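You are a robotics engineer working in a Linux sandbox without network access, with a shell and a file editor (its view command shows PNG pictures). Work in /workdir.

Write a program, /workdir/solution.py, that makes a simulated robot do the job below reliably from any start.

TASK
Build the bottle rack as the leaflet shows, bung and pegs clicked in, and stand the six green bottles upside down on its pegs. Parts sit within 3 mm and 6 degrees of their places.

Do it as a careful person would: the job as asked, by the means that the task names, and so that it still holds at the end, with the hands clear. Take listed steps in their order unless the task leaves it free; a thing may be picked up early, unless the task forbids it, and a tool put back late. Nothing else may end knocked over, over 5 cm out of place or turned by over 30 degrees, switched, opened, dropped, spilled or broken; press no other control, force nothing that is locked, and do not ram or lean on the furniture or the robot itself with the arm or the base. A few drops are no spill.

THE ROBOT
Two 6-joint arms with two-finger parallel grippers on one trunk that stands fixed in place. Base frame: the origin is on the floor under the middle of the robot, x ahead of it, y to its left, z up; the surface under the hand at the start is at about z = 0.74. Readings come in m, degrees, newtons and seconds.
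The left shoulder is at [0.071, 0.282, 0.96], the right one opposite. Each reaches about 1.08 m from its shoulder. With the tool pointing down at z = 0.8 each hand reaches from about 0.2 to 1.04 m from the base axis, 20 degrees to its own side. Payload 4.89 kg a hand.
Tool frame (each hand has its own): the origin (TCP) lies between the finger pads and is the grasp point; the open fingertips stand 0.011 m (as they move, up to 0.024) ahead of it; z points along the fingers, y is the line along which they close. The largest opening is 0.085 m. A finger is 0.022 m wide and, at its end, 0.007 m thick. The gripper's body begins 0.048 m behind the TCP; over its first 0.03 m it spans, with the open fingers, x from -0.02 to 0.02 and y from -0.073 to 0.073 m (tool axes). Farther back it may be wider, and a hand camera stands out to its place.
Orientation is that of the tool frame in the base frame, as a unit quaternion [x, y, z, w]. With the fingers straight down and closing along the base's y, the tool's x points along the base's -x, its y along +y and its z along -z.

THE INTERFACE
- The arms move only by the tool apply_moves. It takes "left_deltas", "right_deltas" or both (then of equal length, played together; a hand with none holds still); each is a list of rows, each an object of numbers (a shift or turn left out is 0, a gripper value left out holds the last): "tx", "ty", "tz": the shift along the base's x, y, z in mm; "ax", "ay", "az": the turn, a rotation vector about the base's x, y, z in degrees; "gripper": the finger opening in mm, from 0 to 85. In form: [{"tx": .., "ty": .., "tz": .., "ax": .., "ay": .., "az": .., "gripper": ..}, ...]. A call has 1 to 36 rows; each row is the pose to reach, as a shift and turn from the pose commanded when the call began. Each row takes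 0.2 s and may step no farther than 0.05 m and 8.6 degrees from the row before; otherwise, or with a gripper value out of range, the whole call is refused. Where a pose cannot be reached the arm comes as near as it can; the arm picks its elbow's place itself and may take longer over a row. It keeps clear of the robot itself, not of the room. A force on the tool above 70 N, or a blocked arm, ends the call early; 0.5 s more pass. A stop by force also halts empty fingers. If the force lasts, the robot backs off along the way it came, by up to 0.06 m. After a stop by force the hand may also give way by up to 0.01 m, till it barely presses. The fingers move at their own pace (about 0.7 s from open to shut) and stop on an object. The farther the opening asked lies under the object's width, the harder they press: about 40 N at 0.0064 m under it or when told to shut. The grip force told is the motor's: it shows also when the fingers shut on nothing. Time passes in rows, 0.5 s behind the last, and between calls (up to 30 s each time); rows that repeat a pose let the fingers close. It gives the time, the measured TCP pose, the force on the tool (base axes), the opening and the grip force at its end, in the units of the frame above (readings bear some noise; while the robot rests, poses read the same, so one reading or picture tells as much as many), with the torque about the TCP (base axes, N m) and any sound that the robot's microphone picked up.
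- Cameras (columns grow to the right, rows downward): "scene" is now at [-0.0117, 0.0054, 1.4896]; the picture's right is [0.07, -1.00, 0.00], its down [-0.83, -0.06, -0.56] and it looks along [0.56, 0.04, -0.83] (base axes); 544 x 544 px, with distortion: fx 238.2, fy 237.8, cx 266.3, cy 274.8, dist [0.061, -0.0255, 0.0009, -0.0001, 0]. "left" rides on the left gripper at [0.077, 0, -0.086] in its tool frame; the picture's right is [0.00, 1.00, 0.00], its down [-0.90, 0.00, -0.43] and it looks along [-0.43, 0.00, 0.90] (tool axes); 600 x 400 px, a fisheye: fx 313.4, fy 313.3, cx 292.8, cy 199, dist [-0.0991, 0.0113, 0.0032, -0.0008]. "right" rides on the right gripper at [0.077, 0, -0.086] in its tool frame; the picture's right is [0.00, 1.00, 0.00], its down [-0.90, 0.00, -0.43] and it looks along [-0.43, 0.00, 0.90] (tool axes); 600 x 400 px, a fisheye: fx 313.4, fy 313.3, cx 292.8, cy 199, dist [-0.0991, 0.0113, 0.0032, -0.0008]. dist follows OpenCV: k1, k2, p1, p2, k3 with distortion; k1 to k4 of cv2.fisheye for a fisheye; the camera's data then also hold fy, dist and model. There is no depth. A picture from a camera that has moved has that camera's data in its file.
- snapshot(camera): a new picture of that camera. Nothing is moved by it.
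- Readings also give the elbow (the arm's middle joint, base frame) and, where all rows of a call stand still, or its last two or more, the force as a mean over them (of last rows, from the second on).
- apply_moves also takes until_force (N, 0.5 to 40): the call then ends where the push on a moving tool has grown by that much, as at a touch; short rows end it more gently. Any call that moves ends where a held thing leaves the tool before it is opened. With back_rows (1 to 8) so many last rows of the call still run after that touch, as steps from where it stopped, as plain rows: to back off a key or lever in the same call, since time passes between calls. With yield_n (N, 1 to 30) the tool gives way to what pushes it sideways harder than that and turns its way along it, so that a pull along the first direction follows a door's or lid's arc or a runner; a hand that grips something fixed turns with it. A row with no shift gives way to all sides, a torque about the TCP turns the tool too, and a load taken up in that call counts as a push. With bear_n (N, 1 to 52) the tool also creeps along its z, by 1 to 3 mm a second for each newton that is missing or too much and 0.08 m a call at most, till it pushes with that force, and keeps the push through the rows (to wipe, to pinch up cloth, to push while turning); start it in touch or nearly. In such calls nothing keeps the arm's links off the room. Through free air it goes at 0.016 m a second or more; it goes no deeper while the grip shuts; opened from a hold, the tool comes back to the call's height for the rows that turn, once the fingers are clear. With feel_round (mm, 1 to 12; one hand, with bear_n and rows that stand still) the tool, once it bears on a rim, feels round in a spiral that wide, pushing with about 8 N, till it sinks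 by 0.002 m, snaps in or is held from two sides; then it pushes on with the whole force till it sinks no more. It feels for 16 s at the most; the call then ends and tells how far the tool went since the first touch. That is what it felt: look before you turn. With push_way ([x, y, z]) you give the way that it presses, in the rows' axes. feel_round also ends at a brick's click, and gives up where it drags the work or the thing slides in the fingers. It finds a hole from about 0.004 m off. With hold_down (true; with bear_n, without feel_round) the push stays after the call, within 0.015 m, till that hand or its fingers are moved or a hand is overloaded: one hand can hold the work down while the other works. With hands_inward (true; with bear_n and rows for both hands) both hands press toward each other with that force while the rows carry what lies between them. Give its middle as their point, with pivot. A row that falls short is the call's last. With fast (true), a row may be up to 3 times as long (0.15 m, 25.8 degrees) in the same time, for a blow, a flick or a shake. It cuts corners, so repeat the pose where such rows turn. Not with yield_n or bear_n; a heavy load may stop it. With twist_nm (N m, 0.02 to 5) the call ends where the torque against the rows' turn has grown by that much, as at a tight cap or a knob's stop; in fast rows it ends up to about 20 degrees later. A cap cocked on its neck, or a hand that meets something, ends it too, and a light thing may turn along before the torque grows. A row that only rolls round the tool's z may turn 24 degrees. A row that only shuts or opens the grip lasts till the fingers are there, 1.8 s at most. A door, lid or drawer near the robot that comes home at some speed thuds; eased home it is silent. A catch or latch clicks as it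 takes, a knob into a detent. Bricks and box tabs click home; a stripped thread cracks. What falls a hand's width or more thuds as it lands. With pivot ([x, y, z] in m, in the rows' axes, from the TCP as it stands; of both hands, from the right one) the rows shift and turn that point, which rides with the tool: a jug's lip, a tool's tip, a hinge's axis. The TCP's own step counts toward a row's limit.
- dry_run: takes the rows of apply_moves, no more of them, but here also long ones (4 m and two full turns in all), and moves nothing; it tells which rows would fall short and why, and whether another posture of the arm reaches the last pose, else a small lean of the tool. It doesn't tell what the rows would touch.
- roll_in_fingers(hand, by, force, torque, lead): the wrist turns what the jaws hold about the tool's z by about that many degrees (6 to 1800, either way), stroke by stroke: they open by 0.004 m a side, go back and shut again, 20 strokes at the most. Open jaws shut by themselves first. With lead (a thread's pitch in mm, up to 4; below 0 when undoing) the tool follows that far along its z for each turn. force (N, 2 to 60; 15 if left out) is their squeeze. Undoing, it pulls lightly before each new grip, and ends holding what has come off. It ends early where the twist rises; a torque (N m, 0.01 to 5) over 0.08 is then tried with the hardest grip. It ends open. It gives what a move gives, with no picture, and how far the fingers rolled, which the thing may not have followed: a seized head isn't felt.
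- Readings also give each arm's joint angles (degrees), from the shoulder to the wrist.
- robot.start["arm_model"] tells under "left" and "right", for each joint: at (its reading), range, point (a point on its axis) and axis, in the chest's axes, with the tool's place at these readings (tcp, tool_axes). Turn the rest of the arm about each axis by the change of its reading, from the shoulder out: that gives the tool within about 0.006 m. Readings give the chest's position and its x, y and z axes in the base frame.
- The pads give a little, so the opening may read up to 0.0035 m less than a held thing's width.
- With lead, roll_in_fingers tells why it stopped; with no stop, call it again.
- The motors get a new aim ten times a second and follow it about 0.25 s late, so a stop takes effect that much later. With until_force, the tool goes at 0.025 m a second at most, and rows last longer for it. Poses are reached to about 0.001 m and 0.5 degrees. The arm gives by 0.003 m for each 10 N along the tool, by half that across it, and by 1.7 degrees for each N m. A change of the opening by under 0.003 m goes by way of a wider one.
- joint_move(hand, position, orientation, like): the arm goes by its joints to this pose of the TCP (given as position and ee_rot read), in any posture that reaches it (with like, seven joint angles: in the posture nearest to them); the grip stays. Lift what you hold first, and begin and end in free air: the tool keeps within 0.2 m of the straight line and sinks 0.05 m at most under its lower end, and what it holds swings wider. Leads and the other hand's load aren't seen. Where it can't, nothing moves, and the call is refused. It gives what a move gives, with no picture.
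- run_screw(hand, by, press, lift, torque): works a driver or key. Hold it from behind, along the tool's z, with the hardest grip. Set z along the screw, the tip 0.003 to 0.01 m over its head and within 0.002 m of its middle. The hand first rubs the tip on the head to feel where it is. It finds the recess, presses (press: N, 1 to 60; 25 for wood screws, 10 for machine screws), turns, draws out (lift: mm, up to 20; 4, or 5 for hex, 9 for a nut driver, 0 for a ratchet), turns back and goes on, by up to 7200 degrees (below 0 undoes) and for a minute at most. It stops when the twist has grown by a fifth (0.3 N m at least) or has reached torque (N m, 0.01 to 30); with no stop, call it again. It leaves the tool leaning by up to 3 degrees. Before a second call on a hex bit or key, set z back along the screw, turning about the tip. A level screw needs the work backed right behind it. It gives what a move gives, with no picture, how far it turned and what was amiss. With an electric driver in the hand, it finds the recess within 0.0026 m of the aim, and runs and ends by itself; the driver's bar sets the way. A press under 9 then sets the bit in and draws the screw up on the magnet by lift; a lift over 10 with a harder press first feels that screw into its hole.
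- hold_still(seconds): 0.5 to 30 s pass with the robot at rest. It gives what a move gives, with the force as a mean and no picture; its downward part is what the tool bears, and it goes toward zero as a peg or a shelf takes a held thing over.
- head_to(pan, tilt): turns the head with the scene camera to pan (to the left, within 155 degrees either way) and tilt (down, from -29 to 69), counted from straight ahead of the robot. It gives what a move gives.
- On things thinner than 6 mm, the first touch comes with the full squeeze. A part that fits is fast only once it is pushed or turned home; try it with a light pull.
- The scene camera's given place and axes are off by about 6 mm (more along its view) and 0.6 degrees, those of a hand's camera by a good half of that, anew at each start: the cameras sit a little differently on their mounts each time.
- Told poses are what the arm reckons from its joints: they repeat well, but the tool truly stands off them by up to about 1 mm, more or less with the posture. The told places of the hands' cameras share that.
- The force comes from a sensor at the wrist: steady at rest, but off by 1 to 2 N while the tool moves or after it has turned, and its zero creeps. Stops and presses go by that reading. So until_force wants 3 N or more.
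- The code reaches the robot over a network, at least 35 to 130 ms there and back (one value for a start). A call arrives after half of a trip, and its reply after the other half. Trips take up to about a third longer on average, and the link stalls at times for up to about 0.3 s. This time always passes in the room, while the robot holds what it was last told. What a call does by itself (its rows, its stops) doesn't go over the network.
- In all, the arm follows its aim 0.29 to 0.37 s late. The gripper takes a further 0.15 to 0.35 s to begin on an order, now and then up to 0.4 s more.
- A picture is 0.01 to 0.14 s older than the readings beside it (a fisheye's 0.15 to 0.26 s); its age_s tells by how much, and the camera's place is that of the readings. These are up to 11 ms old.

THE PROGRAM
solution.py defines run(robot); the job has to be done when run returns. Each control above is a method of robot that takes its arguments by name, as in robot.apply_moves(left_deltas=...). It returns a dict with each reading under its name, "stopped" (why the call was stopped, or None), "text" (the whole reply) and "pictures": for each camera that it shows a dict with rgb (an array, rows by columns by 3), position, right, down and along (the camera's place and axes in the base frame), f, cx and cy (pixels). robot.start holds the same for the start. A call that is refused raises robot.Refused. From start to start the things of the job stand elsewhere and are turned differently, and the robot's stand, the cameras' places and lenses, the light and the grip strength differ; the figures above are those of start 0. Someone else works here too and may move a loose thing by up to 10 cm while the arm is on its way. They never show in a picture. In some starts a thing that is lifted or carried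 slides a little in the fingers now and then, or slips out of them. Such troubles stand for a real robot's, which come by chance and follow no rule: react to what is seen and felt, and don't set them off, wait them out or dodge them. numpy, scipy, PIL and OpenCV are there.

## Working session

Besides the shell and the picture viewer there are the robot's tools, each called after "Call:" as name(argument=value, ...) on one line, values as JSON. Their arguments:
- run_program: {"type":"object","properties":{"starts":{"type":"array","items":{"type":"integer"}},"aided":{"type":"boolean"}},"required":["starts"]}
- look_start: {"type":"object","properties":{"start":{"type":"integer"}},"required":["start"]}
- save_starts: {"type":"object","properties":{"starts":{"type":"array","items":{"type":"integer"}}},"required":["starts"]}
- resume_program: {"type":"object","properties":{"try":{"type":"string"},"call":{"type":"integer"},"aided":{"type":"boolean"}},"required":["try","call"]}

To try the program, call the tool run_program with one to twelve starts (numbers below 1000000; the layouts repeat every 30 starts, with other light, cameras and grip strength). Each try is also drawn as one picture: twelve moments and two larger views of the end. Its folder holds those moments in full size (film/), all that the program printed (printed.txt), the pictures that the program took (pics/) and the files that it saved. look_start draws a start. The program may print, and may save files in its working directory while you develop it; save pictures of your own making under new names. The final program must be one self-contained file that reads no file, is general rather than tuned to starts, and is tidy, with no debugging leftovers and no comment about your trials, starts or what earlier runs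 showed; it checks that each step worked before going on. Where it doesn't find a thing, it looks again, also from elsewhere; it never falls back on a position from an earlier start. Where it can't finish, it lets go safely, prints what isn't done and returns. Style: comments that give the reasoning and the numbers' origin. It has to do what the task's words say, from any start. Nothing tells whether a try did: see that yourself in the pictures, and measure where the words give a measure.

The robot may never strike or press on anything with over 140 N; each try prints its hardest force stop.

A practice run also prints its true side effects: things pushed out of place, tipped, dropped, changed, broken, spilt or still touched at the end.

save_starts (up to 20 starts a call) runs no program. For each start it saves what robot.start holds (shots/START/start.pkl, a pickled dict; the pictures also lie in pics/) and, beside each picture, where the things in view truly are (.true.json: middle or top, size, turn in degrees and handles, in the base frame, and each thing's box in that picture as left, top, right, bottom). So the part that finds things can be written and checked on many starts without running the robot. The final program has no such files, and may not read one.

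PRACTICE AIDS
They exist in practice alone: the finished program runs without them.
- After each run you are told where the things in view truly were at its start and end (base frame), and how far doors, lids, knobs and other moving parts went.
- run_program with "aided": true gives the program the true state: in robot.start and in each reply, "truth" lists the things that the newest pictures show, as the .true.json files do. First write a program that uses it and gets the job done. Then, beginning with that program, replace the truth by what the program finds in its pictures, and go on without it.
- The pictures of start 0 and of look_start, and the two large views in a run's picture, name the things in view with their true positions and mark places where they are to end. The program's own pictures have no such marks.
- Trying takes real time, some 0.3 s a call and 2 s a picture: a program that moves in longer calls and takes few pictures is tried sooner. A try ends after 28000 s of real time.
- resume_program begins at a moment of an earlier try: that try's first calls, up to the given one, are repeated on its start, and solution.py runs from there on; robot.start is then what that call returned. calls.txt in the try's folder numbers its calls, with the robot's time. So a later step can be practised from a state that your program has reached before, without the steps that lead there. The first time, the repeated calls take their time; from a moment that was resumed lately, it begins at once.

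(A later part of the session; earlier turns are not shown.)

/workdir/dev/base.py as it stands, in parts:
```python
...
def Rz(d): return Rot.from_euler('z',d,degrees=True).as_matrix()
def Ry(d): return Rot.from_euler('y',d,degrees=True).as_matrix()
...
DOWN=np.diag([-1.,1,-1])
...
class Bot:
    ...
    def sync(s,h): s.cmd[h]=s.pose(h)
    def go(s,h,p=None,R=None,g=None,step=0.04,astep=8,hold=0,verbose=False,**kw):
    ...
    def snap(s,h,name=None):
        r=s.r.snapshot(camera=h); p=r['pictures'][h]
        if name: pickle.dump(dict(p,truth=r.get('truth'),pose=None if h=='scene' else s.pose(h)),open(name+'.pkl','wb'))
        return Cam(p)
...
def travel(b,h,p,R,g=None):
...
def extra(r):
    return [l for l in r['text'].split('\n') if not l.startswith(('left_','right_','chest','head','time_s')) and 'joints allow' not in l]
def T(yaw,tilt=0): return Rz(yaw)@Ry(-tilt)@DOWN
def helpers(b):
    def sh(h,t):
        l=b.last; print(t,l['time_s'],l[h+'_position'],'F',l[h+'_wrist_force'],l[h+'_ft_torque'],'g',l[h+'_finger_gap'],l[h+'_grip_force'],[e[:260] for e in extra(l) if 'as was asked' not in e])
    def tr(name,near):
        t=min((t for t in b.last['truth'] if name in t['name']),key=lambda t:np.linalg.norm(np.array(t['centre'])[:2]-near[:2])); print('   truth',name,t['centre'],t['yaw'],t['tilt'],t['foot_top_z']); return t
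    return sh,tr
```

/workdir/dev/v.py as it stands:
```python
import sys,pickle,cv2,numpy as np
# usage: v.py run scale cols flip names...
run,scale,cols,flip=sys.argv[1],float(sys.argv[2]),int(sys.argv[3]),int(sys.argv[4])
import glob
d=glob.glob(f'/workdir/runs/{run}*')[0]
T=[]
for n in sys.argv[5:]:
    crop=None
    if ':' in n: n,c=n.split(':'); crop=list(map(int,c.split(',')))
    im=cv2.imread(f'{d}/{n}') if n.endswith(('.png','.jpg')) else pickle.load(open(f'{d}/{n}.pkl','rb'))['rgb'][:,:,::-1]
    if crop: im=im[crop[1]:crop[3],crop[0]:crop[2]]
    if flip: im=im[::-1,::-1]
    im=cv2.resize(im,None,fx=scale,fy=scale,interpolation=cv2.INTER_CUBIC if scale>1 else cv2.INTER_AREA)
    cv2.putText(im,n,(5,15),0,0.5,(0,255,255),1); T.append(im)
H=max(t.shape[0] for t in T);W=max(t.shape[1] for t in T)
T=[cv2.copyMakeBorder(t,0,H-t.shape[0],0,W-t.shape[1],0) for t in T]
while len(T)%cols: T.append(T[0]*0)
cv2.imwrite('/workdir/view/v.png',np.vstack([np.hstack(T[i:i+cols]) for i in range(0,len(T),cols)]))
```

Call:
resume_program(try="006_start0", call=112, aided=true)

```text
start 0: the program ran to its end; ended at 263 s after 56 calls; force stops 0; side effects: none; picture: runs/007_start0/film.png
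truly, at the start (base frame, m): drip pan middle [0.735, 0.105, 0.749], turned -87.0 degrees; peg rail middle [0.735, -0.148, 0.755], turned 0.0 degrees; peg rail middle [0.735, -0.224, 0.755], turned 0.0 degrees; stubby beer bottle middle [0.627, 0.515, 0.819], turned -136.0 degrees; stubby beer bottle middle [0.69, 0.388, 0.819], turned 70.0 degrees; stubby beer bottle middle [0.729, 0.473, 0.819], turned 88.0 degrees; stubby beer bottle middle [0.564, 0.149, 0.815], turned 95.0 degrees; stubby beer bottle middle [0.609, 0.412, 0.819], turned -87.0 degrees; stubby beer bottle middle [0.818, 0.357, 0.819], turned 39.0 degrees; drain bung middle [0.657, -0.31, 0.756], turned 167.0 degrees; bottle peg middle [1.011, -0.22, 0.78], turned 38.0 degrees; bottle peg middle [0.707, -0.418, 0.78], turned 144.0 degrees; bottle peg middle [0.75, -0.278, 0.784], turned -164.0 degrees; bottle peg middle [0.812, -0.302, 0.784], turned 178.0 degrees; bottle peg middle [0.903, -0.03, 0.78], turned 91.0 degrees; bottle peg middle [1.007, -0.316, 0.78], turned -93.0 degrees
truly, at the end (base frame, m): drip pan middle [0.735, 0.105, 0.749], turned -87.0 degrees; peg rail middle [0.788, 0.108, 0.755], turned 93.0 degrees; peg rail middle [0.684, 0.103, 0.755], turned 93.0 degrees; stubby beer bottle middle [0.627, 0.515, 0.819], turned -136.0 degrees; stubby beer bottle middle [0.69, 0.388, 0.819], turned 70.0 degrees; stubby beer bottle middle [0.729, 0.473, 0.819], turned 88.0 degrees; stubby beer bottle middle [0.564, 0.15, 0.815], turned 95.0 degrees; stubby beer bottle middle [0.609, 0.412, 0.819], turned -87.0 degrees; stubby beer bottle middle [0.818, 0.357, 0.819], turned 39.0 degrees; drain bung middle [0.738, 0.059, 0.757], turned 167.0 degrees; bottle peg middle [0.783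, 0.2, 0.798], turned 67.0 degrees; bottle peg middle [0.684, 0.103, 0.798], turned 174.0 degrees; bottle peg middle [0.792, 0.016, 0.798], turned -136.0 degrees; bottle peg middle [0.688, 0.011, 0.798], turned -152.0 degrees; bottle peg middle [0.788, 0.108, 0.798], turned 121.0 degrees; bottle peg middle [0.68, 0.195, 0.798], turned -63.0 degrees
ext', 'time_s', "right joints allow a turn about the tool's z of", 'chest position', 'chest axes', 'head pan, tilt', 'heard', 'truth', 'pictures']
rest 208.5 [0.7878, 0.1081, 0.8158] F [-3.2, -2.1, 19.4] [0.06, 0.11, -0.07] g 0.0151 39.8 []
open 210.5 [0.7874, 0.1078, 0.8149] F [0.2, -0.5, -0.5] [0.14, -0.03, 0.0] g 0.0407 0.1 []
   truth e peg [0.788, 0.108, 0.798] 121.0 0 [0.758, 0.838]
   truth pan [0.735, 0.105, 0.749] -87.0 0 [0.74, 0.758]
grip 220.1 [1.0076, -0.3165, 0.798] F [0.0, 0.3, -0.3] [0.04, -0.07, -0.04] g 0.0151 40.1 []
over 227.5 [0.6829, 0.1928, 0.8285] F [-0.3, -0.4, -0.6] [0.13, -0.09, 0.0] g 0.0151 40.0 []
   truth e peg [0.683, 0.193, 0.81] -63.0 0 [0.77, 0.85]
pushed 233.4 [0.6801, 0.1946, 0.8159] F [0.0, 0.0, 1.3] [0.12, -0.15, 0.0] g 0.0151 39.8 ['the right tool went since the first touch: [-0.0028, 0.0016, -0.0088]', 'heard: snap', 'stopped in row 3 (right hand): it sank and bears again, or is held from two sides; the commanded pose is now the measured one']
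   truth e peg [0.68, 0.195, 0.798] -63.0 0 [0.758, 0.838]
['stopped', 'text', 'time_s', "right joints allow a turn about the tool's z of", 'the right tool went since the first touch', 'chest position', 'chest axes', 'head pan, tilt', 'heard', 'stopped in row 3 (right hand)', 'truth', 'pictures']
rest 235.0 [0.6801, 0.1945, 0.816] F [-0.4, -0.4, 0.6] [0.12, -0.13, 0.0] g 0.0151 40.3 []
open 236.3 [0.6802, 0.1945, 0.8159] F [-0.2, -0.7, -0.4] [0.15, -0.11, 0.0] g 0.0403 0.1 []
   truth e peg [0.68, 0.195, 0.798] -63.0 0 [0.758, 0.838]
   truth pan [0.735, 0.105, 0.749] -87.0 0 [0.74, 0.758]
grip 246.1 [0.7066, -0.418, 0.7983] F [0.0, 0.7, 0.7] [-0.12, -0.03, 0.0] g 0.0148 40.1 []
over 253.2 [0.684, 0.1034, 0.8281] F [-0.5, 0.2, -0.2] [-0.03, -0.07, 0.01] g 0.0148 39.7 []
   truth e peg [0.684, 0.104, 0.81] 174.0 0 [0.77, 0.85]
pushed 256.3 [0.6835, 0.1029, 0.8166] F [-0.8, -0.8, 1.7] [0.03, -0.01, -0.02] g 0.0148 40.0 ['heard: snap']
   truth e peg [0.684, 0.103, 0.798] 174.0 0 [0.758, 0.838]
['stopped', 'text', 'time_s', "right joints allow a turn about the tool's z of", 'chest position', 'chest axes', 'head pan, tilt', 'heard', 'stopped in row 13 (right hand)', 'truth', 'pictures']
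rest 257.9 [0.6835, 0.1029, 0.8166] F [0.0, -0.7, 0.6] [0.04, -0.03, -0.01] g 0.0148 40.0 []
open 259.4 [0.6838, 0.103, 0.8152] F [0.4, 0.1, -0.1] [-0.01, 0.05, 0.0] g 0.0407 0.1 []
   truth e peg [0.684, 0.103, 0.798] 174.0 0 [0.758, 0.838]
   truth pan [0.735, 0.105, 0.749] -87.0 0 [0.74, 0.758]
```

```bash
cd /workdir && cat runs/007*/printed.txt | cut -c1-400 | head -24
```

```text
grip 157.6 [0.6883, 0.0107, 0.8163] F [-0.1, -0.4, 0.2] [0.0, -0.03, 0.02] g 0.0151 40.1 []
pull 159.9 [0.688, 0.0104, 0.8254] F [0.0, 0.2, -1.5] [-0.12, 0.0, 0.0] g 0.0151 39.6 []
   truth e peg [0.688, 0.011, 0.807] -152.0 0 [0.767, 0.847]
   truth rail [0.684, 0.102, 0.763] 93.0 1 [0.75, 0.777]
back 161.9 [0.6881, 0.0102, 0.8166] F [0.1, 0.1, -0.7] [-0.04, 0.0, 0.0] g 0.0151 39.4 []
   truth e peg [0.688, 0.011, 0.798] -152.0 0 [0.758, 0.838]
   truth rail [0.683, 0.102, 0.756] 93.0 0 [0.744, 0.767]
grip 170.4 [0.7922, 0.0155, 0.816] F [-0.2, -0.4, 0.2] [0.06, -0.04, 0.01] g 0.0148 40.0 []
pull 172.7 [0.792, 0.0156, 0.8259] F [0.0, 0.1, -0.6] [-0.04, 0.01, -0.02] g 0.0148 39.4 []
   truth e peg [0.791, 0.016, 0.808] -136.0 0 [0.768, 0.848]
   truth rail [0.787, 0.107, 0.755] 93.0 0 [0.744, 0.767]
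back 174.7 [0.792, 0.0156, 0.8164] F [0.0, -0.2, -0.2] [0.03, -0.01, 0.01] g 0.0148 39.5 []
   truth e peg [0.791, 0.016, 0.798] -136.0 0 [0.758, 0.838]
   truth rail [0.787, 0.107, 0.755] 93.0 0 [0.744, 0.767]
grip 183.7 [0.7828, 0.1988, 0.8166] F [0.1, -0.2, -0.2] [0.11, -0.04, -0.04] g 0.0148 39.8 []
pull 186.0 [0.7826, 0.1989, 0.8263] F [0.1, -0.3, -0.7] [0.12, -0.06, -0.03] g 0.0148 40.1 []
   truth e peg [0.782, 0.199, 0.808] 67.0 0 [0.768, 0.848]
   truth rail [0.787, 0.107, 0.755] 93.0 0 [0.744, 0.767]
back 188.0 [0.783, 0.199, 0.8165] F [-0.1, -0.3, 0.2] [0.1, -0.06, -0.02] g 0.0148 40.0 []
   truth e peg [0.782, 0.199, 0.798] 67.0 0 [0.758, 0.838]
   truth rail [0.787, 0.107, 0.755] 93.0 0 [0.744, 0.767]
grip 197.9 [0.9033, -0.0295, 0.7981] F [0.1, 0.2, -0.1] [0.05, -0.04, -0.04] g 0.0151 39.4 []
over 203.0 [0.7869, 0.1076, 0.8282] F [0.2, -0.1, -0.6] [0.09, -0.01, -0.01] g 0.0151 39.6 []
   truth e peg [0.787, 0.108, 0.81] 121.0 0 [0.77, 0.85]
```

```bash
cd /workdir && grep pushed runs/007*/printed.txt | head -1; cat dev/base.py > solution.py && cat >> solution.py <<'EOF'

def run(robot):
    b=Bot(robot); sh,tr=helpers(b)
    h='right'
    for k,(xy,tilt) in enumerate((((0.792,0.016),0),((0.783,0.1995),25))):
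        travel(b,h,[*xy,0.9],T(30,tilt),40)
        b.go(h,[*xy,0.816],step=0.02,hold=2); b.go(h,g=0,hold=3); sh(h,'grip')
        if k==0:
            b.go(h,bear_n=25,push_way=[0,0,-1],hold=12); sh(h,'hard push'); tr('e peg',xy)
        if 'heard' not in b.last:
          for yaw in (30,60,90):
            b.go(h,b.cmd[h][0]+[0,0,0.04],step=0.005,hold=3); b.sync(h); sh(h,'pull'); tr('rail',xy)
            b.go(h,[*xy,0.83],T(yaw,tilt),step=0.01,hold=2); sh(h,'over');  tr('e peg',xy)
            for i in range(14):
                b.go(h,b.cmd[h][0]-[0,0,0.002]); sh(h,'push')
                if 'heard' in b.last: break
            tr('e peg',xy)
            if 'heard' in b.last: break
        b.go(h,g=40,hold=3); b.sync(h); b.go(h,[*xy,0.9])
    travel(b,h,[0.5,-0.2,1.05],DOWN)
EOF
```

```text
pushed 206.9 [0.7877, 0.108, 0.8158] F [-3.4, -2.1, 19.2] [0.03, 0.15, -0.07] g 0.0151 39.8 ['heard: snap']
```

Call:
resume_program(try="007_start0", call=168, aided=true)

```text
start 0: the program ran to its end; ended at 406 s after 108 calls; force stops 0; side effects: none; picture: runs/008_start0/film.png
truly, at the start (base frame, m): drip pan middle [0.735, 0.105, 0.749], turned -87.0 degrees; peg rail middle [0.735, -0.148, 0.755], turned 0.0 degrees; peg rail middle [0.735, -0.224, 0.755], turned 0.0 degrees; stubby beer bottle middle [0.627, 0.515, 0.819], turned -136.0 degrees; stubby beer bottle middle [0.69, 0.388, 0.819], turned 70.0 degrees; stubby beer bottle middle [0.729, 0.473, 0.819], turned 88.0 degrees; stubby beer bottle middle [0.564, 0.149, 0.815], turned 95.0 degrees; stubby beer bottle middle [0.609, 0.412, 0.819], turned -87.0 degrees; stubby beer bottle middle [0.818, 0.357, 0.819], turned 39.0 degrees; drain bung middle [0.657, -0.31,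 0.756], turned 167.0 degrees; bottle peg middle [1.011, -0.22, 0.78], turned 38.0 degrees; bottle peg middle [0.707, -0.418, 0.78], turned 144.0 degrees; bottle peg middle [0.75, -0.278, 0.784], turned -164.0 degrees; bottle peg middle [0.812, -0.302, 0.784], turned 178.0 degrees; bottle peg middle [0.903, -0.03, 0.78], turned 91.0 degrees; bottle peg middle [1.007, -0.316, 0.78], turned -93.0 degrees
truly, at the end (base frame, m): drip pan middle [0.736, 0.106, 0.749], turned -87.0 degrees; peg rail middle [0.788, 0.109, 0.755], turned 93.0 degrees; peg rail middle [0.685, 0.104, 0.755], turned 93.0 degrees; stubby beer bottle middle [0.627, 0.515, 0.819], turned -136.0 degrees; stubby beer bottle middle [0.69, 0.388, 0.819], turned 70.0 degrees; stubby beer bottle middle [0.729, 0.473, 0.819], turned 88.0 degrees; stubby beer bottle middle [0.564, 0.15, 0.815], turned 95.0 degrees; stubby beer bottle middle [0.609, 0.412, 0.819], turned -87.0 degrees; stubby beer bottle middle [0.818, 0.357, 0.819], turned 39.0 degrees; drain bung middle [0.738, 0.06, 0.757], turned 167.0 degrees; bottle peg middle [0.784, 0.201, 0.798], turned 124.0 degrees; bottle peg middle [0.685, 0.104, 0.798], turned 174.0 degrees; bottle peg middle [0.792, 0.017, 0.798], turned -76.0 degrees; bottle peg middle [0.689, 0.012, 0.798], turned -152.0 degrees; bottle peg middle [0.788, 0.109, 0.798], turned 121.0 degrees; bottle peg middle [0.68, 0.196, 0.798], turned -63.0 degrees
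.0148 39.5 []
push 373.1 [0.7829, 0.1988, 0.8152] F [0.3, -0.7, -0.5] [0.16, 0.02, -0.02] g 0.0148 40.2 []
push 374.0 [0.7831, 0.1992, 0.8131] F [-0.1, -0.6, -0.3] [0.14, -0.02, -0.04] g 0.0148 39.6 []
push 375.0 [0.7828, 0.1993, 0.8113] F [-0.2, -0.8, -0.1] [0.15, -0.02, -0.03] g 0.0148 39.9 []
push 375.9 [0.7828, 0.199, 0.8095] F [-0.1, -0.7, 0.6] [0.09, 0.0, -0.02] g 0.0148 39.7 []
push 376.9 [0.7829, 0.1988, 0.8091] F [-0.2, -1.2, 2.5] [0.09, -0.02, -0.01] g 0.0148 39.7 []
push 377.9 [0.7831, 0.1988, 0.8085] F [-1.3, -3.5, 4.8] [0.02, -0.01, -0.05] g 0.0148 39.4 []
push 378.8 [0.7832, 0.1988, 0.8025] F [-0.3, -3.7, 0.1] [0.06, 0.0, -0.03] g 0.0148 39.9 []
push 379.8 [0.7833, 0.1988, 0.8021] F [-0.3, -3.3, 2.3] [-0.03, 0.03, -0.03] g 0.0148 40.0 []
   truth e peg [0.784, 0.201, 0.798] 96.0 0 [0.758, 0.838]
pull 382.7 [0.7832, 0.1994, 0.8412] F [-0.3, -0.7, -0.9] [0.19, -0.05, -0.07] g 0.0148 39.9 []
   truth rail [0.788, 0.109, 0.755] 93.0 0 [0.744, 0.767]
over 384.7 [0.783, 0.1992, 0.8303] F [-0.3, -1.2, 0.0] [0.18, -0.02, -0.05] g 0.0148 40.1 []
   truth e peg [0.782, 0.202, 0.826] 126.0 0 [0.786, 0.866]
push 385.6 [0.783, 0.1991, 0.8281] F [-0.4, -1.1, -0.3] [0.19, -0.04, -0.07] g 0.0148 39.9 []
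push 386.6 [0.7827, 0.1993, 0.826] F [-0.6, -1.4, -0.2] [0.23, -0.05, -0.07] g 0.0148 39.3 []
push 387.5 [0.7827, 0.1991, 0.8239] F [-0.1, -1.2, -0.4] [0.21, 0.02, -0.06] g 0.0148 39.5 []
push 388.5 [0.7829, 0.1994, 0.8217] F [-0.1, -1.3, -0.5] [0.22, 0.02, -0.06] g 0.0148 39.9 []
push 389.4 [0.7828, 0.1992, 0.8199] F [-0.2, -1.0, -0.4] [0.19, -0.01, -0.06] g 0.0148 39.5 []
push 390.4 [0.7827, 0.1994, 0.8178] F [-0.3, -1.2, 0.1] [0.19, -0.02, -0.05] g 0.0148 39.9 []
push 391.3 [0.7827, 0.1993, 0.8162] F [-0.5, -1.5, 0.0] [0.21, -0.05, -0.07] g 0.0148 39.8 []
push 392.3 [0.7826, 0.1995, 0.8139] F [-0.4, -1.3, -0.3] [0.23, -0.04, -0.05] g 0.0148 40.0 []
push 393.2 [0.7825, 0.1995, 0.8119] F [-0.1, -0.9, -0.3] [0.16, -0.01, -0.04] g 0.0148 39.9 []
push 394.2 [0.7828, 0.1993, 0.8104] F [0.0, -0.9, 1.0] [0.12, -0.01, -0.05] g 0.0148 39.4 []
push 395.1 [0.7831, 0.1991, 0.8099] F [0.0, -1.3, 2.7] [0.12, -0.04, -0.06] g 0.0148 39.9 []
push 396.1 [0.7836, 0.199, 0.8095] F [0.1, -1.6, 4.0] [0.12, -0.04, -0.05] g 0.0148 40.0 []
push 397.0 [0.7836, 0.1989, 0.8091] F [0.5, -2.9, 7.6] [0.0, -0.08, -0.07] g 0.0148 39.6 []
push 398.0 [0.7839, 0.1986, 0.8084] F [0.2, -3.3, 9.5] [-0.03, -0.08, -0.07] g 0.0148 39.6 []
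   truth e peg [0.783, 0.201, 0.804] 126.0 0 [0.764, 0.845]
```

```bash
cd /workdir && cat runs/008*/printed.txt | cut -c1-300 | head -30; tail -2 runs/007*/calls.txt
```

```text
grip 272.4 [0.7926, 0.0165, 0.8159] F [0.2, 0.1, 0.2] [0.01, 0.03, 0.0] g 0.0148 40.1 []
hard push 275.7 [0.7933, 0.0167, 0.8156] F [-5.1, -2.5, 24.4] [-0.1, 0.2, 0.0] g 0.0148 39.5 []
   truth e peg [0.793, 0.017, 0.798] -136.0 0 [0.758, 0.838]
pull 278.6 [0.7926, 0.0164, 0.8406] F [-0.1, -0.1, -0.5] [0.02, -0.01, -0.02] g 0.0148 39.8 []
   truth rail [0.787, 0.108, 0.755] 92.0 0 [0.744, 0.767]
over 280.2 [0.7921, 0.0152, 0.8305] F [0.6, 0.0, -0.4] [0.01, 0.1, 0.0] g 0.0148 39.4 []
   truth e peg [0.792, 0.016, 0.813] -137.0 0 [0.772, 0.853]
push 281.2 [0.7922, 0.0156, 0.8282] F [0.0, 0.1, 0.1] [-0.02, 0.0, 0.0] g 0.0148 39.2 []
push 282.1 [0.7922, 0.0154, 0.8261] F [0.2, 0.2, 0.0] [-0.02, 0.02, -0.02] g 0.0148 39.9 []
push 283.1 [0.7923, 0.0155, 0.8241] F [0.1, 0.1, -0.3] [-0.01, 0.01, -0.01] g 0.0148 39.8 []
push 284.0 [0.7921, 0.0157, 0.8224] F [0.3, 0.2, 0.9] [0.04, 0.01, 0.0] g 0.0148 39.8 []
push 285.0 [0.7923, 0.0159, 0.8202] F [0.0, 0.5, 0.0] [0.04, 0.0, -0.01] g 0.0148 39.3 []
push 285.9 [0.7923, 0.0159, 0.8181] F [-0.1, 0.4, 0.0] [-0.01, -0.01, -0.01] g 0.0148 39.5 []
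push 286.9 [0.7922, 0.0158, 0.816] F [-0.1, 0.1, 0.2] [-0.01, -0.01, -0.01] g 0.0148 40.0 []
push 287.8 [0.7922, 0.0159, 0.8159] F [-0.4, -0.2, 3.5] [-0.01, 0.03, -0.01] g 0.0148 39.6 []
push 288.8 [0.7923, 0.0159, 0.8158] F [-1.3, -0.7, 5.9] [-0.01, 0.0, -0.01] g 0.0148 39.5 []
push 289.7 [0.7925, 0.016, 0.8158] F [-1.9, -0.9, 9.0] [-0.03, 0.04, -0.01] g 0.0148 39.4 []
push 290.7 [0.7924, 0.016, 0.8157] F [-0.7, -1.0, 12.6] [-0.03, -0.02, 0.0] g 0.0148 40.1 []
push 291.6 [0.7925, 0.0161, 0.8157] F [-0.9, -1.0, 15.9] [-0.08, 0.03, -0.01] g 0.0148 39.7 []
push 292.6 [0.7926, 0.0161, 0.8156] F [-1.7, -1.7, 19.5] [-0.05, 0.06, 0.0] g 0.0148 40.1 []
push 293.5 [0.7929, 0.0161, 0.8155] F [-2.3, -1.9, 22.6] [-0.1, 0.14, 0.0] g 0.0148 39.5 []
   truth e peg [0.792, 0.016, 0.798] -137.0 0 [0.758, 0.838]
pull 296.5 [0.7916, 0.016, 0.8423] F [0.0, -0.3, -0.8] [0.05, 0.01, -0.03] g 0.0148 39.5 []
   truth rail [0.788, 0.108, 0.755] 92.0 0 [0.744, 0.767]
over 298.4 [0.7922, 0.0161, 0.8297] F [-0.4, -0.6, 0.1] [0.06, -0.03, 0.0] g 0.0148 40.1 []
   truth e peg [0.791, 0.016, 0.812] -107.0 0 [0.772, 0.852]
push 299.4 [0.7921, 0.0165, 0.8276] F [0.0, -0.6, -0.4] [0.06, 0.02, 0.01] g 0.0148 39.5 []
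push 300.3 [0.7922, 0.0161, 0.8266] F [0.0, -0.6, -0.7] [0.07, 0.03, 0.01] g 0.0148 39.7 []
push 301.2 [0.7921, 0.0161, 0.8242] F [-0.2, -0.5, -0.9] [0.04, 0.0, -0.01] g 0.0148 40.1 []
push 302.2 [0.7922, 0.0161, 0.8221] F [0.0, -0.6, -0.9] [0.07, 0.03, -0.01] g 0.0148 39.7 []
167 263.4 s apply_moves
168 263.4 s snapshot
```

```bash
cd /workdir && cat dev/base.py > solution.py && cat >> solution.py <<'EOF'

def run(robot):
    b=Bot(robot); sh,tr=helpers(b)
    h='right'
    A=(0.792,0.016,0.758); B=(0.783,0.2,0.758); C=(0.75,-0.2,0.744)
    for src,dst in((A,C),(B,A),(C,B)):
        src=np.array(src);dst=np.array(dst)
        travel(b,h,[*src[:2],0.92],T(30,25),40)
        b.go(h,src+[0,0,0.058],step=0.02,hold=2); b.go(h,g=0,hold=3); sh(h,'grip')
        b.go(h,[*src[:2],0.92],hold=2); tr('rail',src)
        if src[2]<0.75:
            travel(b,h,[0.6,0.0,1.0],Rz(60)@Ry(-80)@DOWN)
            t=tr('e peg',np.array([0.6,0.0]))
            ax=Rz(60)@Ry(-55)@[0,0,-1]
            travel(b,h,[0.6,0.0,1.0],Rz(60)@Ry(-120)@DOWN)
            travel(b,'left',[0.64,0.12,1.05],Rz(-110)@Ry(-64)@DOWN); b.go('left',hold=2); b.snap('left','under')
            travel(b,'left',[0.5,0.4,1.1],DOWN)
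            travel(b,h,[0.6,0.0,1.0],T(30,25))
        travel(b,h,[*dst[:2],0.92],T(30,25))
        b.go(h,dst+[0,0,0.07 if dst[2]>0.75 else 0.059],step=0.02,hold=2);  tr('e peg',dst)
        if dst[2]>0.75: b.go(h,bear_n=20,push_way=[0,0,-1],feel_round=4,hold=2); sh(h,'push'); tr('e peg',dst)
        b.go(h,g=40,hold=3); b.sync(h); b.go(h,[*dst[:2],0.92])
    travel(b,h,[0.5,-0.2,1.05],DOWN)
EOF
```

```text
(no output)
```

Call:
resume_program(try="007_start0", call=168, aided=true)

```text
start 0: the program ran to its end; ended at 351 s after 34 calls; force stops 0; side effects: none; picture: runs/009_start0/film.png
truly, at the start (base frame, m): drip pan middle [0.735, 0.105, 0.749], turned -87.0 degrees; peg rail middle [0.735, -0.148, 0.755], turned 0.0 degrees; peg rail middle [0.735, -0.224, 0.755], turned 0.0 degrees; stubby beer bottle middle [0.627, 0.515, 0.819], turned -136.0 degrees; stubby beer bottle middle [0.69, 0.388, 0.819], turned 70.0 degrees; stubby beer bottle middle [0.729, 0.473, 0.819], turned 88.0 degrees; stubby beer bottle middle [0.564, 0.149, 0.815], turned 95.0 degrees; stubby beer bottle middle [0.609, 0.412, 0.819], turned -87.0 degrees; stubby beer bottle middle [0.818, 0.357, 0.819], turned 39.0 degrees; drain bung middle [0.657, -0.31, 0.756], turned 167.0 degrees; bottle peg middle [1.011, -0.22, 0.78], turned 38.0 degrees; bottle peg middle [0.707, -0.418, 0.78], turned 144.0 degrees; bottle peg middle [0.75, -0.278, 0.784], turned -164.0 degrees; bottle peg middle [0.812, -0.302, 0.784], turned 178.0 degrees; bottle peg middle [0.903, -0.03, 0.78], turned 91.0 degrees; bottle peg middle [1.007, -0.316, 0.78], turned -93.0 degrees
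truly, at the end (base frame, m): drip pan middle [0.735, 0.105, 0.749], turned -87.0 degrees; peg rail middle [0.788, 0.108, 0.755], turned 93.0 degrees; peg rail middle [0.684, 0.103, 0.755], turned 93.0 degrees; stubby beer bottle middle [0.627, 0.515, 0.819], turned -136.0 degrees; stubby beer bottle middle [0.69, 0.388, 0.819], turned 70.0 degrees; stubby beer bottle middle [0.729, 0.473, 0.819], turned 88.0 degrees; stubby beer bottle middle [0.564, 0.15, 0.815], turned 95.0 degrees; stubby beer bottle middle [0.609, 0.412, 0.819], turned -87.0 degrees; stubby beer bottle middle [0.818, 0.357, 0.819], turned 39.0 degrees; drain bung middle [0.738, 0.059, 0.757], turned 167.0 degrees; bottle peg middle [0.792, 0.016, 0.798], turned 67.0 degrees; bottle peg middle [0.684, 0.104, 0.798], turned 174.0 degrees; bottle peg middle [0.784, 0.2, 0.798], turned -137.0 degrees; bottle peg middle [0.688, 0.012, 0.798], turned -152.0 degrees; bottle peg middle [0.788, 0.108, 0.798], turned 121.0 degrees; bottle peg middle [0.68, 0.195, 0.798], turned -63.0 degrees
grip 270.7 [0.7926, 0.016, 0.8158] F [-0.2, -0.7, -0.3] [0.19, -0.09, -0.01] g 0.0148 40.1 []
   truth rail [0.788, 0.108, 0.755] 93.0 0 [0.744, 0.767]
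   truth e peg [0.75, -0.199, 0.785] -136.0 0 [0.745, 0.825]
grip 287.6 [0.7835, 0.2, 0.8162] F [0.6, 0.1, 0.0] [0.05, 0.05, -0.03] g 0.0148 39.7 []
   truth rail [0.788, 0.108, 0.755] 93.0 0 [0.744, 0.767]
   truth e peg [0.792, 0.016, 0.81] 67.0 0 [0.77, 0.85]
push 297.6 [0.7922, 0.0159, 0.8161] F [0.3, -0.7, 0.8] [0.19, -0.01, -0.01] g 0.0148 39.5 ['the right tool went since the first touch: [-0.0001, 0.0001, -0.0056]', 'heard: snap', 'stopped in row 3 (right hand): it sank and bears again, or is held from two sides; the commanded pose is now the measured one']
   truth e peg [0.792, 0.016, 0.798] 67.0 0 [0.758, 0.838]
grip 307.3 [0.7496, -0.2001, 0.8024] F [0.0, -0.3, -0.3] [0.13, -0.04, -0.03] g 0.0148 39.8 []
   truth rail [0.684, 0.103, 0.755] 93.0 0 [0.744, 0.767]
   truth e peg [0.608, 0.013, 0.99] -97.0 55 [0.952, 1.027]
TRAVEL ['right hand out of reach, approached as far as the arm can: row 11 (row 11: joint 4 at its end (1 is at the shoulder); short by 0.001 m and 3.0 degrees)']
   truth e peg [0.784, 0.201, 0.809] -137.0 0 [0.769, 0.849]
push 343.7 [0.7834, 0.1995, 0.8169] F [0.3, -0.7, 0.8] [0.13, -0.05, -0.01] g 0.0148 39.7 ['the right tool went since the first touch: [-0.0002, -0.0002, -0.0059]', 'heard: snap', 'stopped in row 3 (right hand): it sank and bears again, or is held from two sides; the commanded pose is now the measured one']
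   truth e peg [0.784, 0.2, 0.798] -137.0 0 [0.758, 0.838]
```

```bash
cd /workdir && grep -n snapshot runs/006*/calls.txt; cat dev/base.py > solution.py && cat >> solution.py <<'EOF'

def run(robot):
    b=Bot(robot); sh,tr=helpers(b)
    h='right'
    PR=Rz(-87); PC=np.array([0.7355,0.1055,0])
    pan=lambda x,y,z: PC+PR@[x,y,z]
    S=[(1.011,-0.22,0.74),(0.707,-0.418,0.74),(0.75,-0.278,0.744),(0.812,-0.302,0.744),(0.903,-0.03,0.74),(1.007,-0.316,0.74)]
    b.go(h,[0.68,0.05,0.92],hold=2)
    for i,x,y in((2,0.09,0.052),(0,0,0.052),(1,-0.09,0.052),(4,-0.09,-0.052),(3,0,-0.052),(5,0.09,-0.052)):
        src=np.array(S[i]);dst=pan(x*92/90,y,0.758)
        travel(b,h,[*src[:2],0.92],T(0,25),40)
        b.go(h,src+[0,0,0.058],step=0.02,hold=2); b.go(h,g=0,hold=3)
        b.go(h,[*src[:2],0.92],hold=2)
        travel(b,h,[*dst[:2],0.92],T(30,25))
        b.go(h,dst+[0,0,0.07],step=0.02,hold=2)
        b.go(h,bear_n=20,push_way=[0,0,-1],feel_round=4,hold=2); print(i,x,y,[e[:70] for e in extra(b.last)])
        b.go(h,g=40,hold=3); b.sync(h); b.go(h,[*dst[:2],0.92])
    travel(b,h,[0.5,-0.2,1.05],DOWN)
EOF
python3 dev/v.py 009 1.5 1 1 under
```

```text
8:8 12.5 s snapshot
23:23 28.5 s snapshot
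31:31 42.0 s snapshot
42:42 61.4 s snapshot
46:46 66.3 s snapshot
54:54 79.0 s snapshot
76:76 107.7 s snapshot
98:98 136.6 s snapshot
```

View /workdir/view/v.png

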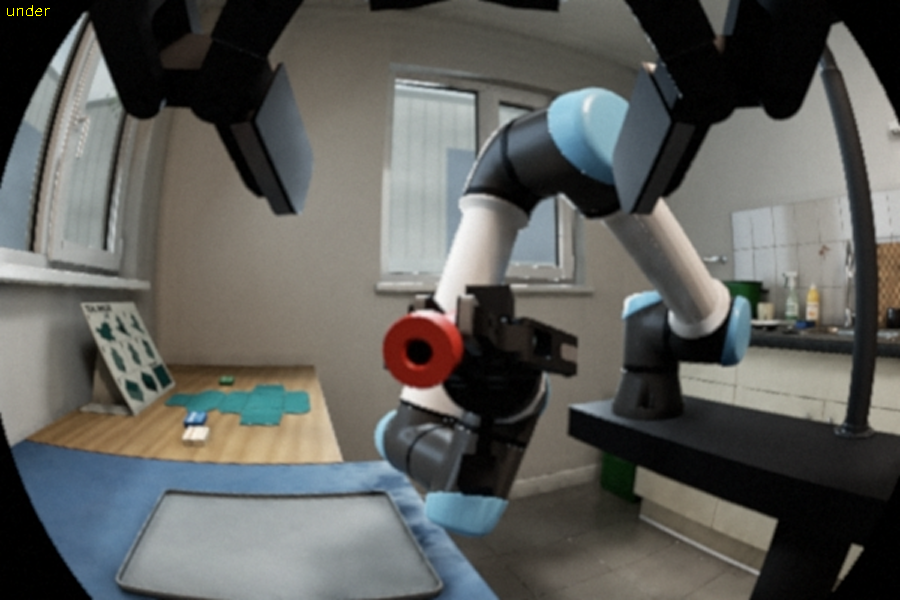

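Call:
resume_program(try="006_start0", call=46, aided=true)

```text
start 0: the program ran to its end; ended at 242 s after 56 calls; force stops 0; side effects: none; picture: runs/010_start0/film.png
truly, at the start (base frame, m): drip pan middle [0.735, 0.105, 0.749], turned -87.0 degrees; peg rail middle [0.735, -0.148, 0.755], turned 0.0 degrees; peg rail middle [0.735, -0.224, 0.755], turned 0.0 degrees; stubby beer bottle middle [0.627, 0.515, 0.819], turned -136.0 degrees; stubby beer bottle middle [0.69, 0.388, 0.819], turned 70.0 degrees; stubby beer bottle middle [0.729, 0.473, 0.819], turned 88.0 degrees; stubby beer bottle middle [0.564, 0.149, 0.815], turned 95.0 degrees; stubby beer bottle middle [0.609, 0.412, 0.819], turned -87.0 degrees; stubby beer bottle middle [0.818, 0.357, 0.819], turned 39.0 degrees; drain bung middle [0.657, -0.31, 0.756], turned 167.0 degrees; bottle peg middle [1.011, -0.22, 0.78], turned 38.0 degrees; bottle peg middle [0.707, -0.418, 0.78], turned 144.0 degrees; bottle peg middle [0.75, -0.278, 0.784], turned -164.0 degrees; bottle peg middle [0.812, -0.302, 0.784], turned 178.0 degrees; bottle peg middle [0.903, -0.03, 0.78], turned 91.0 degrees; bottle peg middle [1.007, -0.316, 0.78], turned -93.0 degrees
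truly, at the end (base frame, m): drip pan middle [0.735, 0.103, 0.749], turned -87.0 degrees; peg rail middle [0.787, 0.106, 0.755], turned 93.0 degrees; peg rail middle [0.684, 0.101, 0.755], turned 93.0 degrees; stubby beer bottle middle [0.627, 0.515, 0.819], turned -136.0 degrees; stubby beer bottle middle [0.69, 0.388, 0.819], turned 70.0 degrees; stubby beer bottle middle [0.729, 0.473, 0.819], turned 88.0 degrees; stubby beer bottle middle [0.563, 0.15, 0.815], turned 95.0 degrees; stubby beer bottle middle [0.609, 0.412, 0.819], turned -87.0 degrees; stubby beer bottle middle [0.818, 0.357, 0.819], turned 39.0 degrees; drain bung middle [0.737, 0.057, 0.757], turned 167.0 degrees; bottle peg middle [0.787, 0.105, 0.798], turned 68.0 degrees; bottle peg middle [0.782, 0.198, 0.798], turned 174.0 degrees; bottle peg middle [0.792, 0.014, 0.798], turned -136.0 degrees; bottle peg middle [0.684, 0.101, 0.798], turned -151.0 degrees; bottle peg middle [0.61, 0.182, 0.757], turned 152.0 degrees; bottle peg middle [0.688, 0.01, 0.798], turned -64.0 degrees
2 0.09 0.052 ['the right tool went since the first touch: [-0.001, -0.0015, -0.0077]', 'stopped in row 3 (right hand): it sank and bears again, or is held fro']
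0 0 0.052 ['the right tool went since the first touch: [-0.0004, -0.0043, 0.0]']
1 -0.09 0.052 ['the right tool went since the first touch: [-0.0006, -0.001, -0.0076]', 'stopped in row 3 (right hand): it sank and bears again, or is held fro']
4 -0.09 -0.052 ['the right tool went since the first touch: [-0.0004, -0.0002, 0.0069]']
3 0 -0.052 ['the right tool went since the first touch: [0.0001, -0.0028, -0.0083]', 'stopped in row 3 (right hand): it sank and bears again, or is held fro']
5 0.09 -0.052 ['the right tool went since the first touch: [-0.0006, -0.0016, -0.0072]', 'stopped in row 3 (right hand): it sank and bears again, or is held fro']
```

```bash
cd /workdir && cat >> dev/base.py <<'EOF'
def fine(b,h,p,R=None):
    R=b.cmd[h][1] if R is None else R
    b.go(h,p,R,step=0.02,hold=3); b.sync(h); b.go(h,p,R,hold=2)
EOF
cat dev/base.py > solution.py && cat >> solution.py <<'EOF'

def run(robot):
    b=Bot(robot); sh,tr=helpers(b)
    h='right'
    S=[(1.011,-0.22,0.74),(0.707,-0.418,0.74),(0.75,-0.278,0.744),(0.812,-0.302,0.744),(0.903,-0.03,0.74),(1.007,-0.316,0.74)]
    b.go(h,[0.68,0.05,0.92],hold=2)
    for i,xy in((2,(0.792,0.016)),(0,(0.7875,0.1078)),(1,(0.783,0.1995)),(4,(0.6795,0.1948)),(3,(0.6837,0.103)),(5,(0.688,0.011))):
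        src=np.array(S[i]);dst=np.r_[xy,0.758]
        travel(b,h,[*src[:2],0.92],T(0,25),40)
        fine(b,h,src+[0,0,0.058]); b.go(h,g=0,hold=3)
        b.go(h,[*src[:2],0.92],hold=2)
        travel(b,h,[*dst[:2],0.92],T(30,25))
        fine(b,h,dst+[0,0,0.07]); tr('e peg',dst)
        b.go(h,b.cmd[h][0]-[0,0,0.028],step=0.002,until_force=18); sh(h,i)
        b.go(h,g=40,hold=3); b.sync(h); b.go(h,[*dst[:2],0.92])
    travel(b,h,[0.5,-0.2,1.05],DOWN)
EOF
```

```text
(no output)
```

Call:
resume_program(try="006_start0", call=46, aided=true)

```text
start 0: the program ran to its end; ended at 217 s after 68 calls; force stops 0; side effects: none; picture: runs/011_start0/film.png
truly, at the start (base frame, m): drip pan middle [0.735, 0.105, 0.749], turned -87.0 degrees; peg rail middle [0.735, -0.148, 0.755], turned 0.0 degrees; peg rail middle [0.735, -0.224, 0.755], turned 0.0 degrees; stubby beer bottle middle [0.627, 0.515, 0.819], turned -136.0 degrees; stubby beer bottle middle [0.69, 0.388, 0.819], turned 70.0 degrees; stubby beer bottle middle [0.729, 0.473, 0.819], turned 88.0 degrees; stubby beer bottle middle [0.564, 0.149, 0.815], turned 95.0 degrees; stubby beer bottle middle [0.609, 0.412, 0.819], turned -87.0 degrees; stubby beer bottle middle [0.818, 0.357, 0.819], turned 39.0 degrees; drain bung middle [0.657, -0.31, 0.756], turned 167.0 degrees; bottle peg middle [1.011, -0.22, 0.78], turned 38.0 degrees; bottle peg middle [0.707, -0.418, 0.78], turned 144.0 degrees; bottle peg middle [0.75, -0.278, 0.784], turned -164.0 degrees; bottle peg middle [0.812, -0.302, 0.784], turned 178.0 degrees; bottle peg middle [0.903, -0.03, 0.78], turned 91.0 degrees; bottle peg middle [1.007, -0.316, 0.78], turned -93.0 degrees
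truly, at the end (base frame, m): drip pan middle [0.735, 0.106, 0.749], turned -87.0 degrees; peg rail middle [0.787, 0.108, 0.755], turned 93.0 degrees; peg rail middle [0.683, 0.103, 0.755], turned 93.0 degrees; stubby beer bottle middle [0.627, 0.515, 0.819], turned -136.0 degrees; stubby beer bottle middle [0.69, 0.388, 0.819], turned 70.0 degrees; stubby beer bottle middle [0.729, 0.473, 0.819], turned 88.0 degrees; stubby beer bottle middle [0.565, 0.15, 0.815], turned 96.0 degrees; stubby beer bottle middle [0.609, 0.412, 0.819], turned -87.0 degrees; stubby beer bottle middle [0.818, 0.357, 0.819], turned 39.0 degrees; drain bung middle [0.737, 0.06, 0.757], turned 167.0 degrees; bottle peg middle [0.788, 0.108, 0.798], turned 67.0 degrees; bottle peg middle [0.783, 0.2, 0.798], turned 174.0 degrees; bottle peg middle [0.792, 0.017, 0.798], turned -136.0 degrees; bottle peg middle [0.683, 0.103, 0.798], turned -154.0 degrees; bottle peg middle [0.734, 0.268, 0.763], turned 161.0 degrees; bottle peg middle [0.688, 0.011, 0.798], turned -64.0 degrees
   truth e peg [0.792, 0.017, 0.81] -136.0 0 [0.769, 0.85]
2 88.4 [0.7922, 0.0164, 0.8162] F [-0.2, 0.0, 1.6] [-0.01, 0.01, -0.01] g 0.0148 39.7 []
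   truth e peg [0.788, 0.108, 0.809] 67.0 0 [0.769, 0.849]
0 112.2 [0.7873, 0.1083, 0.8162] F [0.5, 0.1, 1.0] [0.01, 0.06, 0.0] g 0.0148 40.2 []
   truth e peg [0.784, 0.2, 0.809] 174.0 0 [0.769, 0.85]
1 137.4 [0.7826, 0.1993, 0.8167] F [0.6, 0.2, 1.8] [-0.01, 0.01, -0.01] g 0.0148 39.8 []
   truth e peg [0.689, 0.201, 0.834] 122.0 1 [0.793, 0.874]
4 160.6 [0.6876, 0.2009, 0.8471] F [-0.2, -0.3, 3.2] [-0.15, 0.32, 0.05] g 0.0151 39.9 ['stops so far: 1']
   truth e peg [0.685, 0.103, 0.809] -152.0 0 [0.769, 0.849]
3 186.0 [0.6835, 0.1028, 0.8221] F [-0.6, -0.4, -0.5] [-0.03, 0.07, 0.01] g 0.0151 39.6 ['stops so far: 1']
   truth e peg [0.683, 0.103, 0.798] -154.0 0 [0.758, 0.838]
5 211.3 [0.6879, 0.0106, 0.8153] F [-0.1, 0.1, 1.2] [0.02, -0.07, 0.01] g 0.0151 39.7 ['stops so far: 1']
```

```bash
cd /workdir && cat dev/base.py > solution.py && cat >> solution.py <<'EOF'

def run(robot):
    b=Bot(robot); sh,tr=helpers(b)
    h='right'
    PR=Rz(-87.2); PC=np.array([0.7353,0.1053,0])
    pan=lambda x,y,z: PC+PR@[x,y,z]
    for y0,y1 in((-0.148,0.052),(-0.224,-0.052)):
        travel(b,h,[0.735,y0,0.87],T(0),56)
        b.go(h,[0.735,y0,0.79]); fine(b,h,[0.735,y0,0.769])
        b.go(h,g=0)
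        b.go(h,[0.735,y0,0.93],hold=2)
        travel(b,h,pan(0,y1,0.9),T(-87.2)); fine(b,h,pan(0,y1,0.79),T(-87.2)); b.snap(h,'rail_held')
        b.go(h,pan(0,y1,0.76),step=0.003,until_force=6); sh(h,'touch')
        b.go(h,g=56); b.go(h,pan(0,y1,0.85))
    S=[(1.011,-0.22,0.74),(0.707,-0.418,0.74),(0.75,-0.278,0.744),(0.812,-0.302,0.744),(0.903,-0.03,0.74),(1.007,-0.316,0.74)]
    b.go(h,[0.68,0.05,0.92],hold=2)
    for i,xy in((0,(0.792,0.016)),(2,(0.7875,0.1078)),(3,(0.783,0.1995)),(5,(0.6837,0.103)),(1,(0.688,0.011))):
        src=np.array(S[i]);dst=np.r_[xy,0.758]
        travel(b,h,[*src[:2],0.92],T(0,25),40)
        fine(b,h,src+[0,0,0.058]); b.go(h,g=0,hold=3)
        b.go(h,[*src[:2],0.92],hold=2)
        travel(b,h,[*dst[:2],0.92],T(40,25))
        fine(b,h,dst+[0,0,0.07]); tr('e peg',dst)
        b.go(h,b.cmd[h][0]-[0,0,0.028],step=0.002,until_force=18); sh(h,i)
        b.go(h,g=40,hold=3); b.sync(h); b.go(h,[*dst[:2],0.92])
    travel(b,h,[0.5,-0.2,1.05],DOWN)
    travel(b,'left',[0.5,0.0,1.12],Rz(-100)@Ry(-64.5)@DOWN); b.go('left',hold=2); b.snap('left','side')
    travel(b,h,[0.5,-0.2,1.05],T(90)); b.go(h,hold=2); b.snap('left','front')
    b.go(h,g=15,hold=3); b.snap('left','front15')
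EOF
```

```text
(no output)
```

Call:
resume_program(try="006_start0", call=23, aided=true)

```text
start 0: the program ran to its end; ended at 221 s after 91 calls; force stops 0; side effects: none; picture: runs/012_start0/film.png
truly, at the start (base frame, m): drip pan middle [0.735, 0.105, 0.749], turned -87.0 degrees; peg rail middle [0.735, -0.148, 0.755], turned 0.0 degrees; peg rail middle [0.735, -0.224, 0.755], turned 0.0 degrees; stubby beer bottle middle [0.627, 0.515, 0.819], turned -136.0 degrees; stubby beer bottle middle [0.69, 0.388, 0.819], turned 70.0 degrees; stubby beer bottle middle [0.729, 0.473, 0.819], turned 88.0 degrees; stubby beer bottle middle [0.564, 0.149, 0.815], turned 95.0 degrees; stubby beer bottle middle [0.609, 0.412, 0.819], turned -87.0 degrees; stubby beer bottle middle [0.818, 0.357, 0.819], turned 39.0 degrees; drain bung middle [0.657, -0.31, 0.756], turned 167.0 degrees; bottle peg middle [1.011, -0.22, 0.78], turned 38.0 degrees; bottle peg middle [0.707, -0.418, 0.78], turned 144.0 degrees; bottle peg middle [0.75, -0.278, 0.784], turned -164.0 degrees; bottle peg middle [0.812, -0.302, 0.784], turned 178.0 degrees; bottle peg middle [0.903, -0.03, 0.78], turned 91.0 degrees; bottle peg middle [1.007, -0.316, 0.78], turned -93.0 degrees
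truly, at the end (base frame, m): drip pan middle [0.735, 0.105, 0.749], turned -87.0 degrees; peg rail middle [0.788, 0.108, 0.755], turned -87.0 degrees; peg rail middle [0.683, 0.103, 0.755], turned -87.0 degrees; stubby beer bottle middle [0.627, 0.515, 0.819], turned -136.0 degrees; stubby beer bottle middle [0.69, 0.388, 0.819], turned 70.0 degrees; stubby beer bottle middle [0.729, 0.473, 0.819], turned 88.0 degrees; stubby beer bottle middle [0.564, 0.149, 0.815], turned 95.0 degrees; stubby beer bottle middle [0.609, 0.412, 0.819], turned -87.0 degrees; stubby beer bottle middle [0.818, 0.357, 0.819], turned 39.0 degrees; drain bung middle [0.737, 0.059, 0.757], turned 167.0 degrees; bottle peg middle [0.792, 0.016, 0.798], turned 75.0 degrees; bottle peg middle [0.687, 0.011, 0.798], turned -175.0 degrees; bottle peg middle [0.788, 0.108, 0.798], turned -129.0 degrees; bottle peg middle [0.783, 0.2, 0.798], turned -142.0 degrees; bottle peg middle [0.903, -0.03, 0.78], turned 91.0 degrees; bottle peg middle [0.683, 0.103, 0.798], turned -54.0 degrees
touch 49.3 [0.7878, 0.1084, 0.7717] F [0.0, 0.4, -0.7] [0.04, 0.02, 0.0] g 0.0461 38.7 []
touch 75.3 [0.6836, 0.1031, 0.7689] F [0.7, 0.4, 0.2] [0.12, -0.05, -0.04] g 0.0461 39.3 []
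   truth e peg [0.792, 0.017, 0.81] 78.0 0 [0.769, 0.85]
0 101.5 [0.7921, 0.0158, 0.8225] F [0.1, 0.1, -0.5] [-0.02, 0.02, 0.0] g 0.0151 40.0 []
   truth e peg [0.788, 0.108, 0.81] -127.0 0 [0.77, 0.85]
2 124.4 [0.7876, 0.1075, 0.8212] F [-0.1, -0.3, -0.4] [0.07, -0.03, -0.01] g 0.0148 39.4 []
   truth e peg [0.783, 0.2, 0.81] -142.0 0 [0.769, 0.85]
3 150.6 [0.7833, 0.1996, 0.8164] F [0.9, 0.2, 1.8] [0.02, 0.07, 0.0] g 0.0151 40.3 ['heard: snap']
   truth e peg [0.684, 0.104, 0.81] -54.0 0 [0.77, 0.85]
5 176.0 [0.6836, 0.103, 0.8225] F [-0.4, -0.2, 0.6] [-0.07, 0.1, 0.0] g 0.0151 39.9 []
   truth e peg [0.688, 0.011, 0.81] -175.0 0 [0.77, 0.85]
1 200.9 [0.6872, 0.0107, 0.8157] F [0.4, -0.1, 1.4] [0.07, -0.03, 0.0] g 0.0148 39.6 []
```

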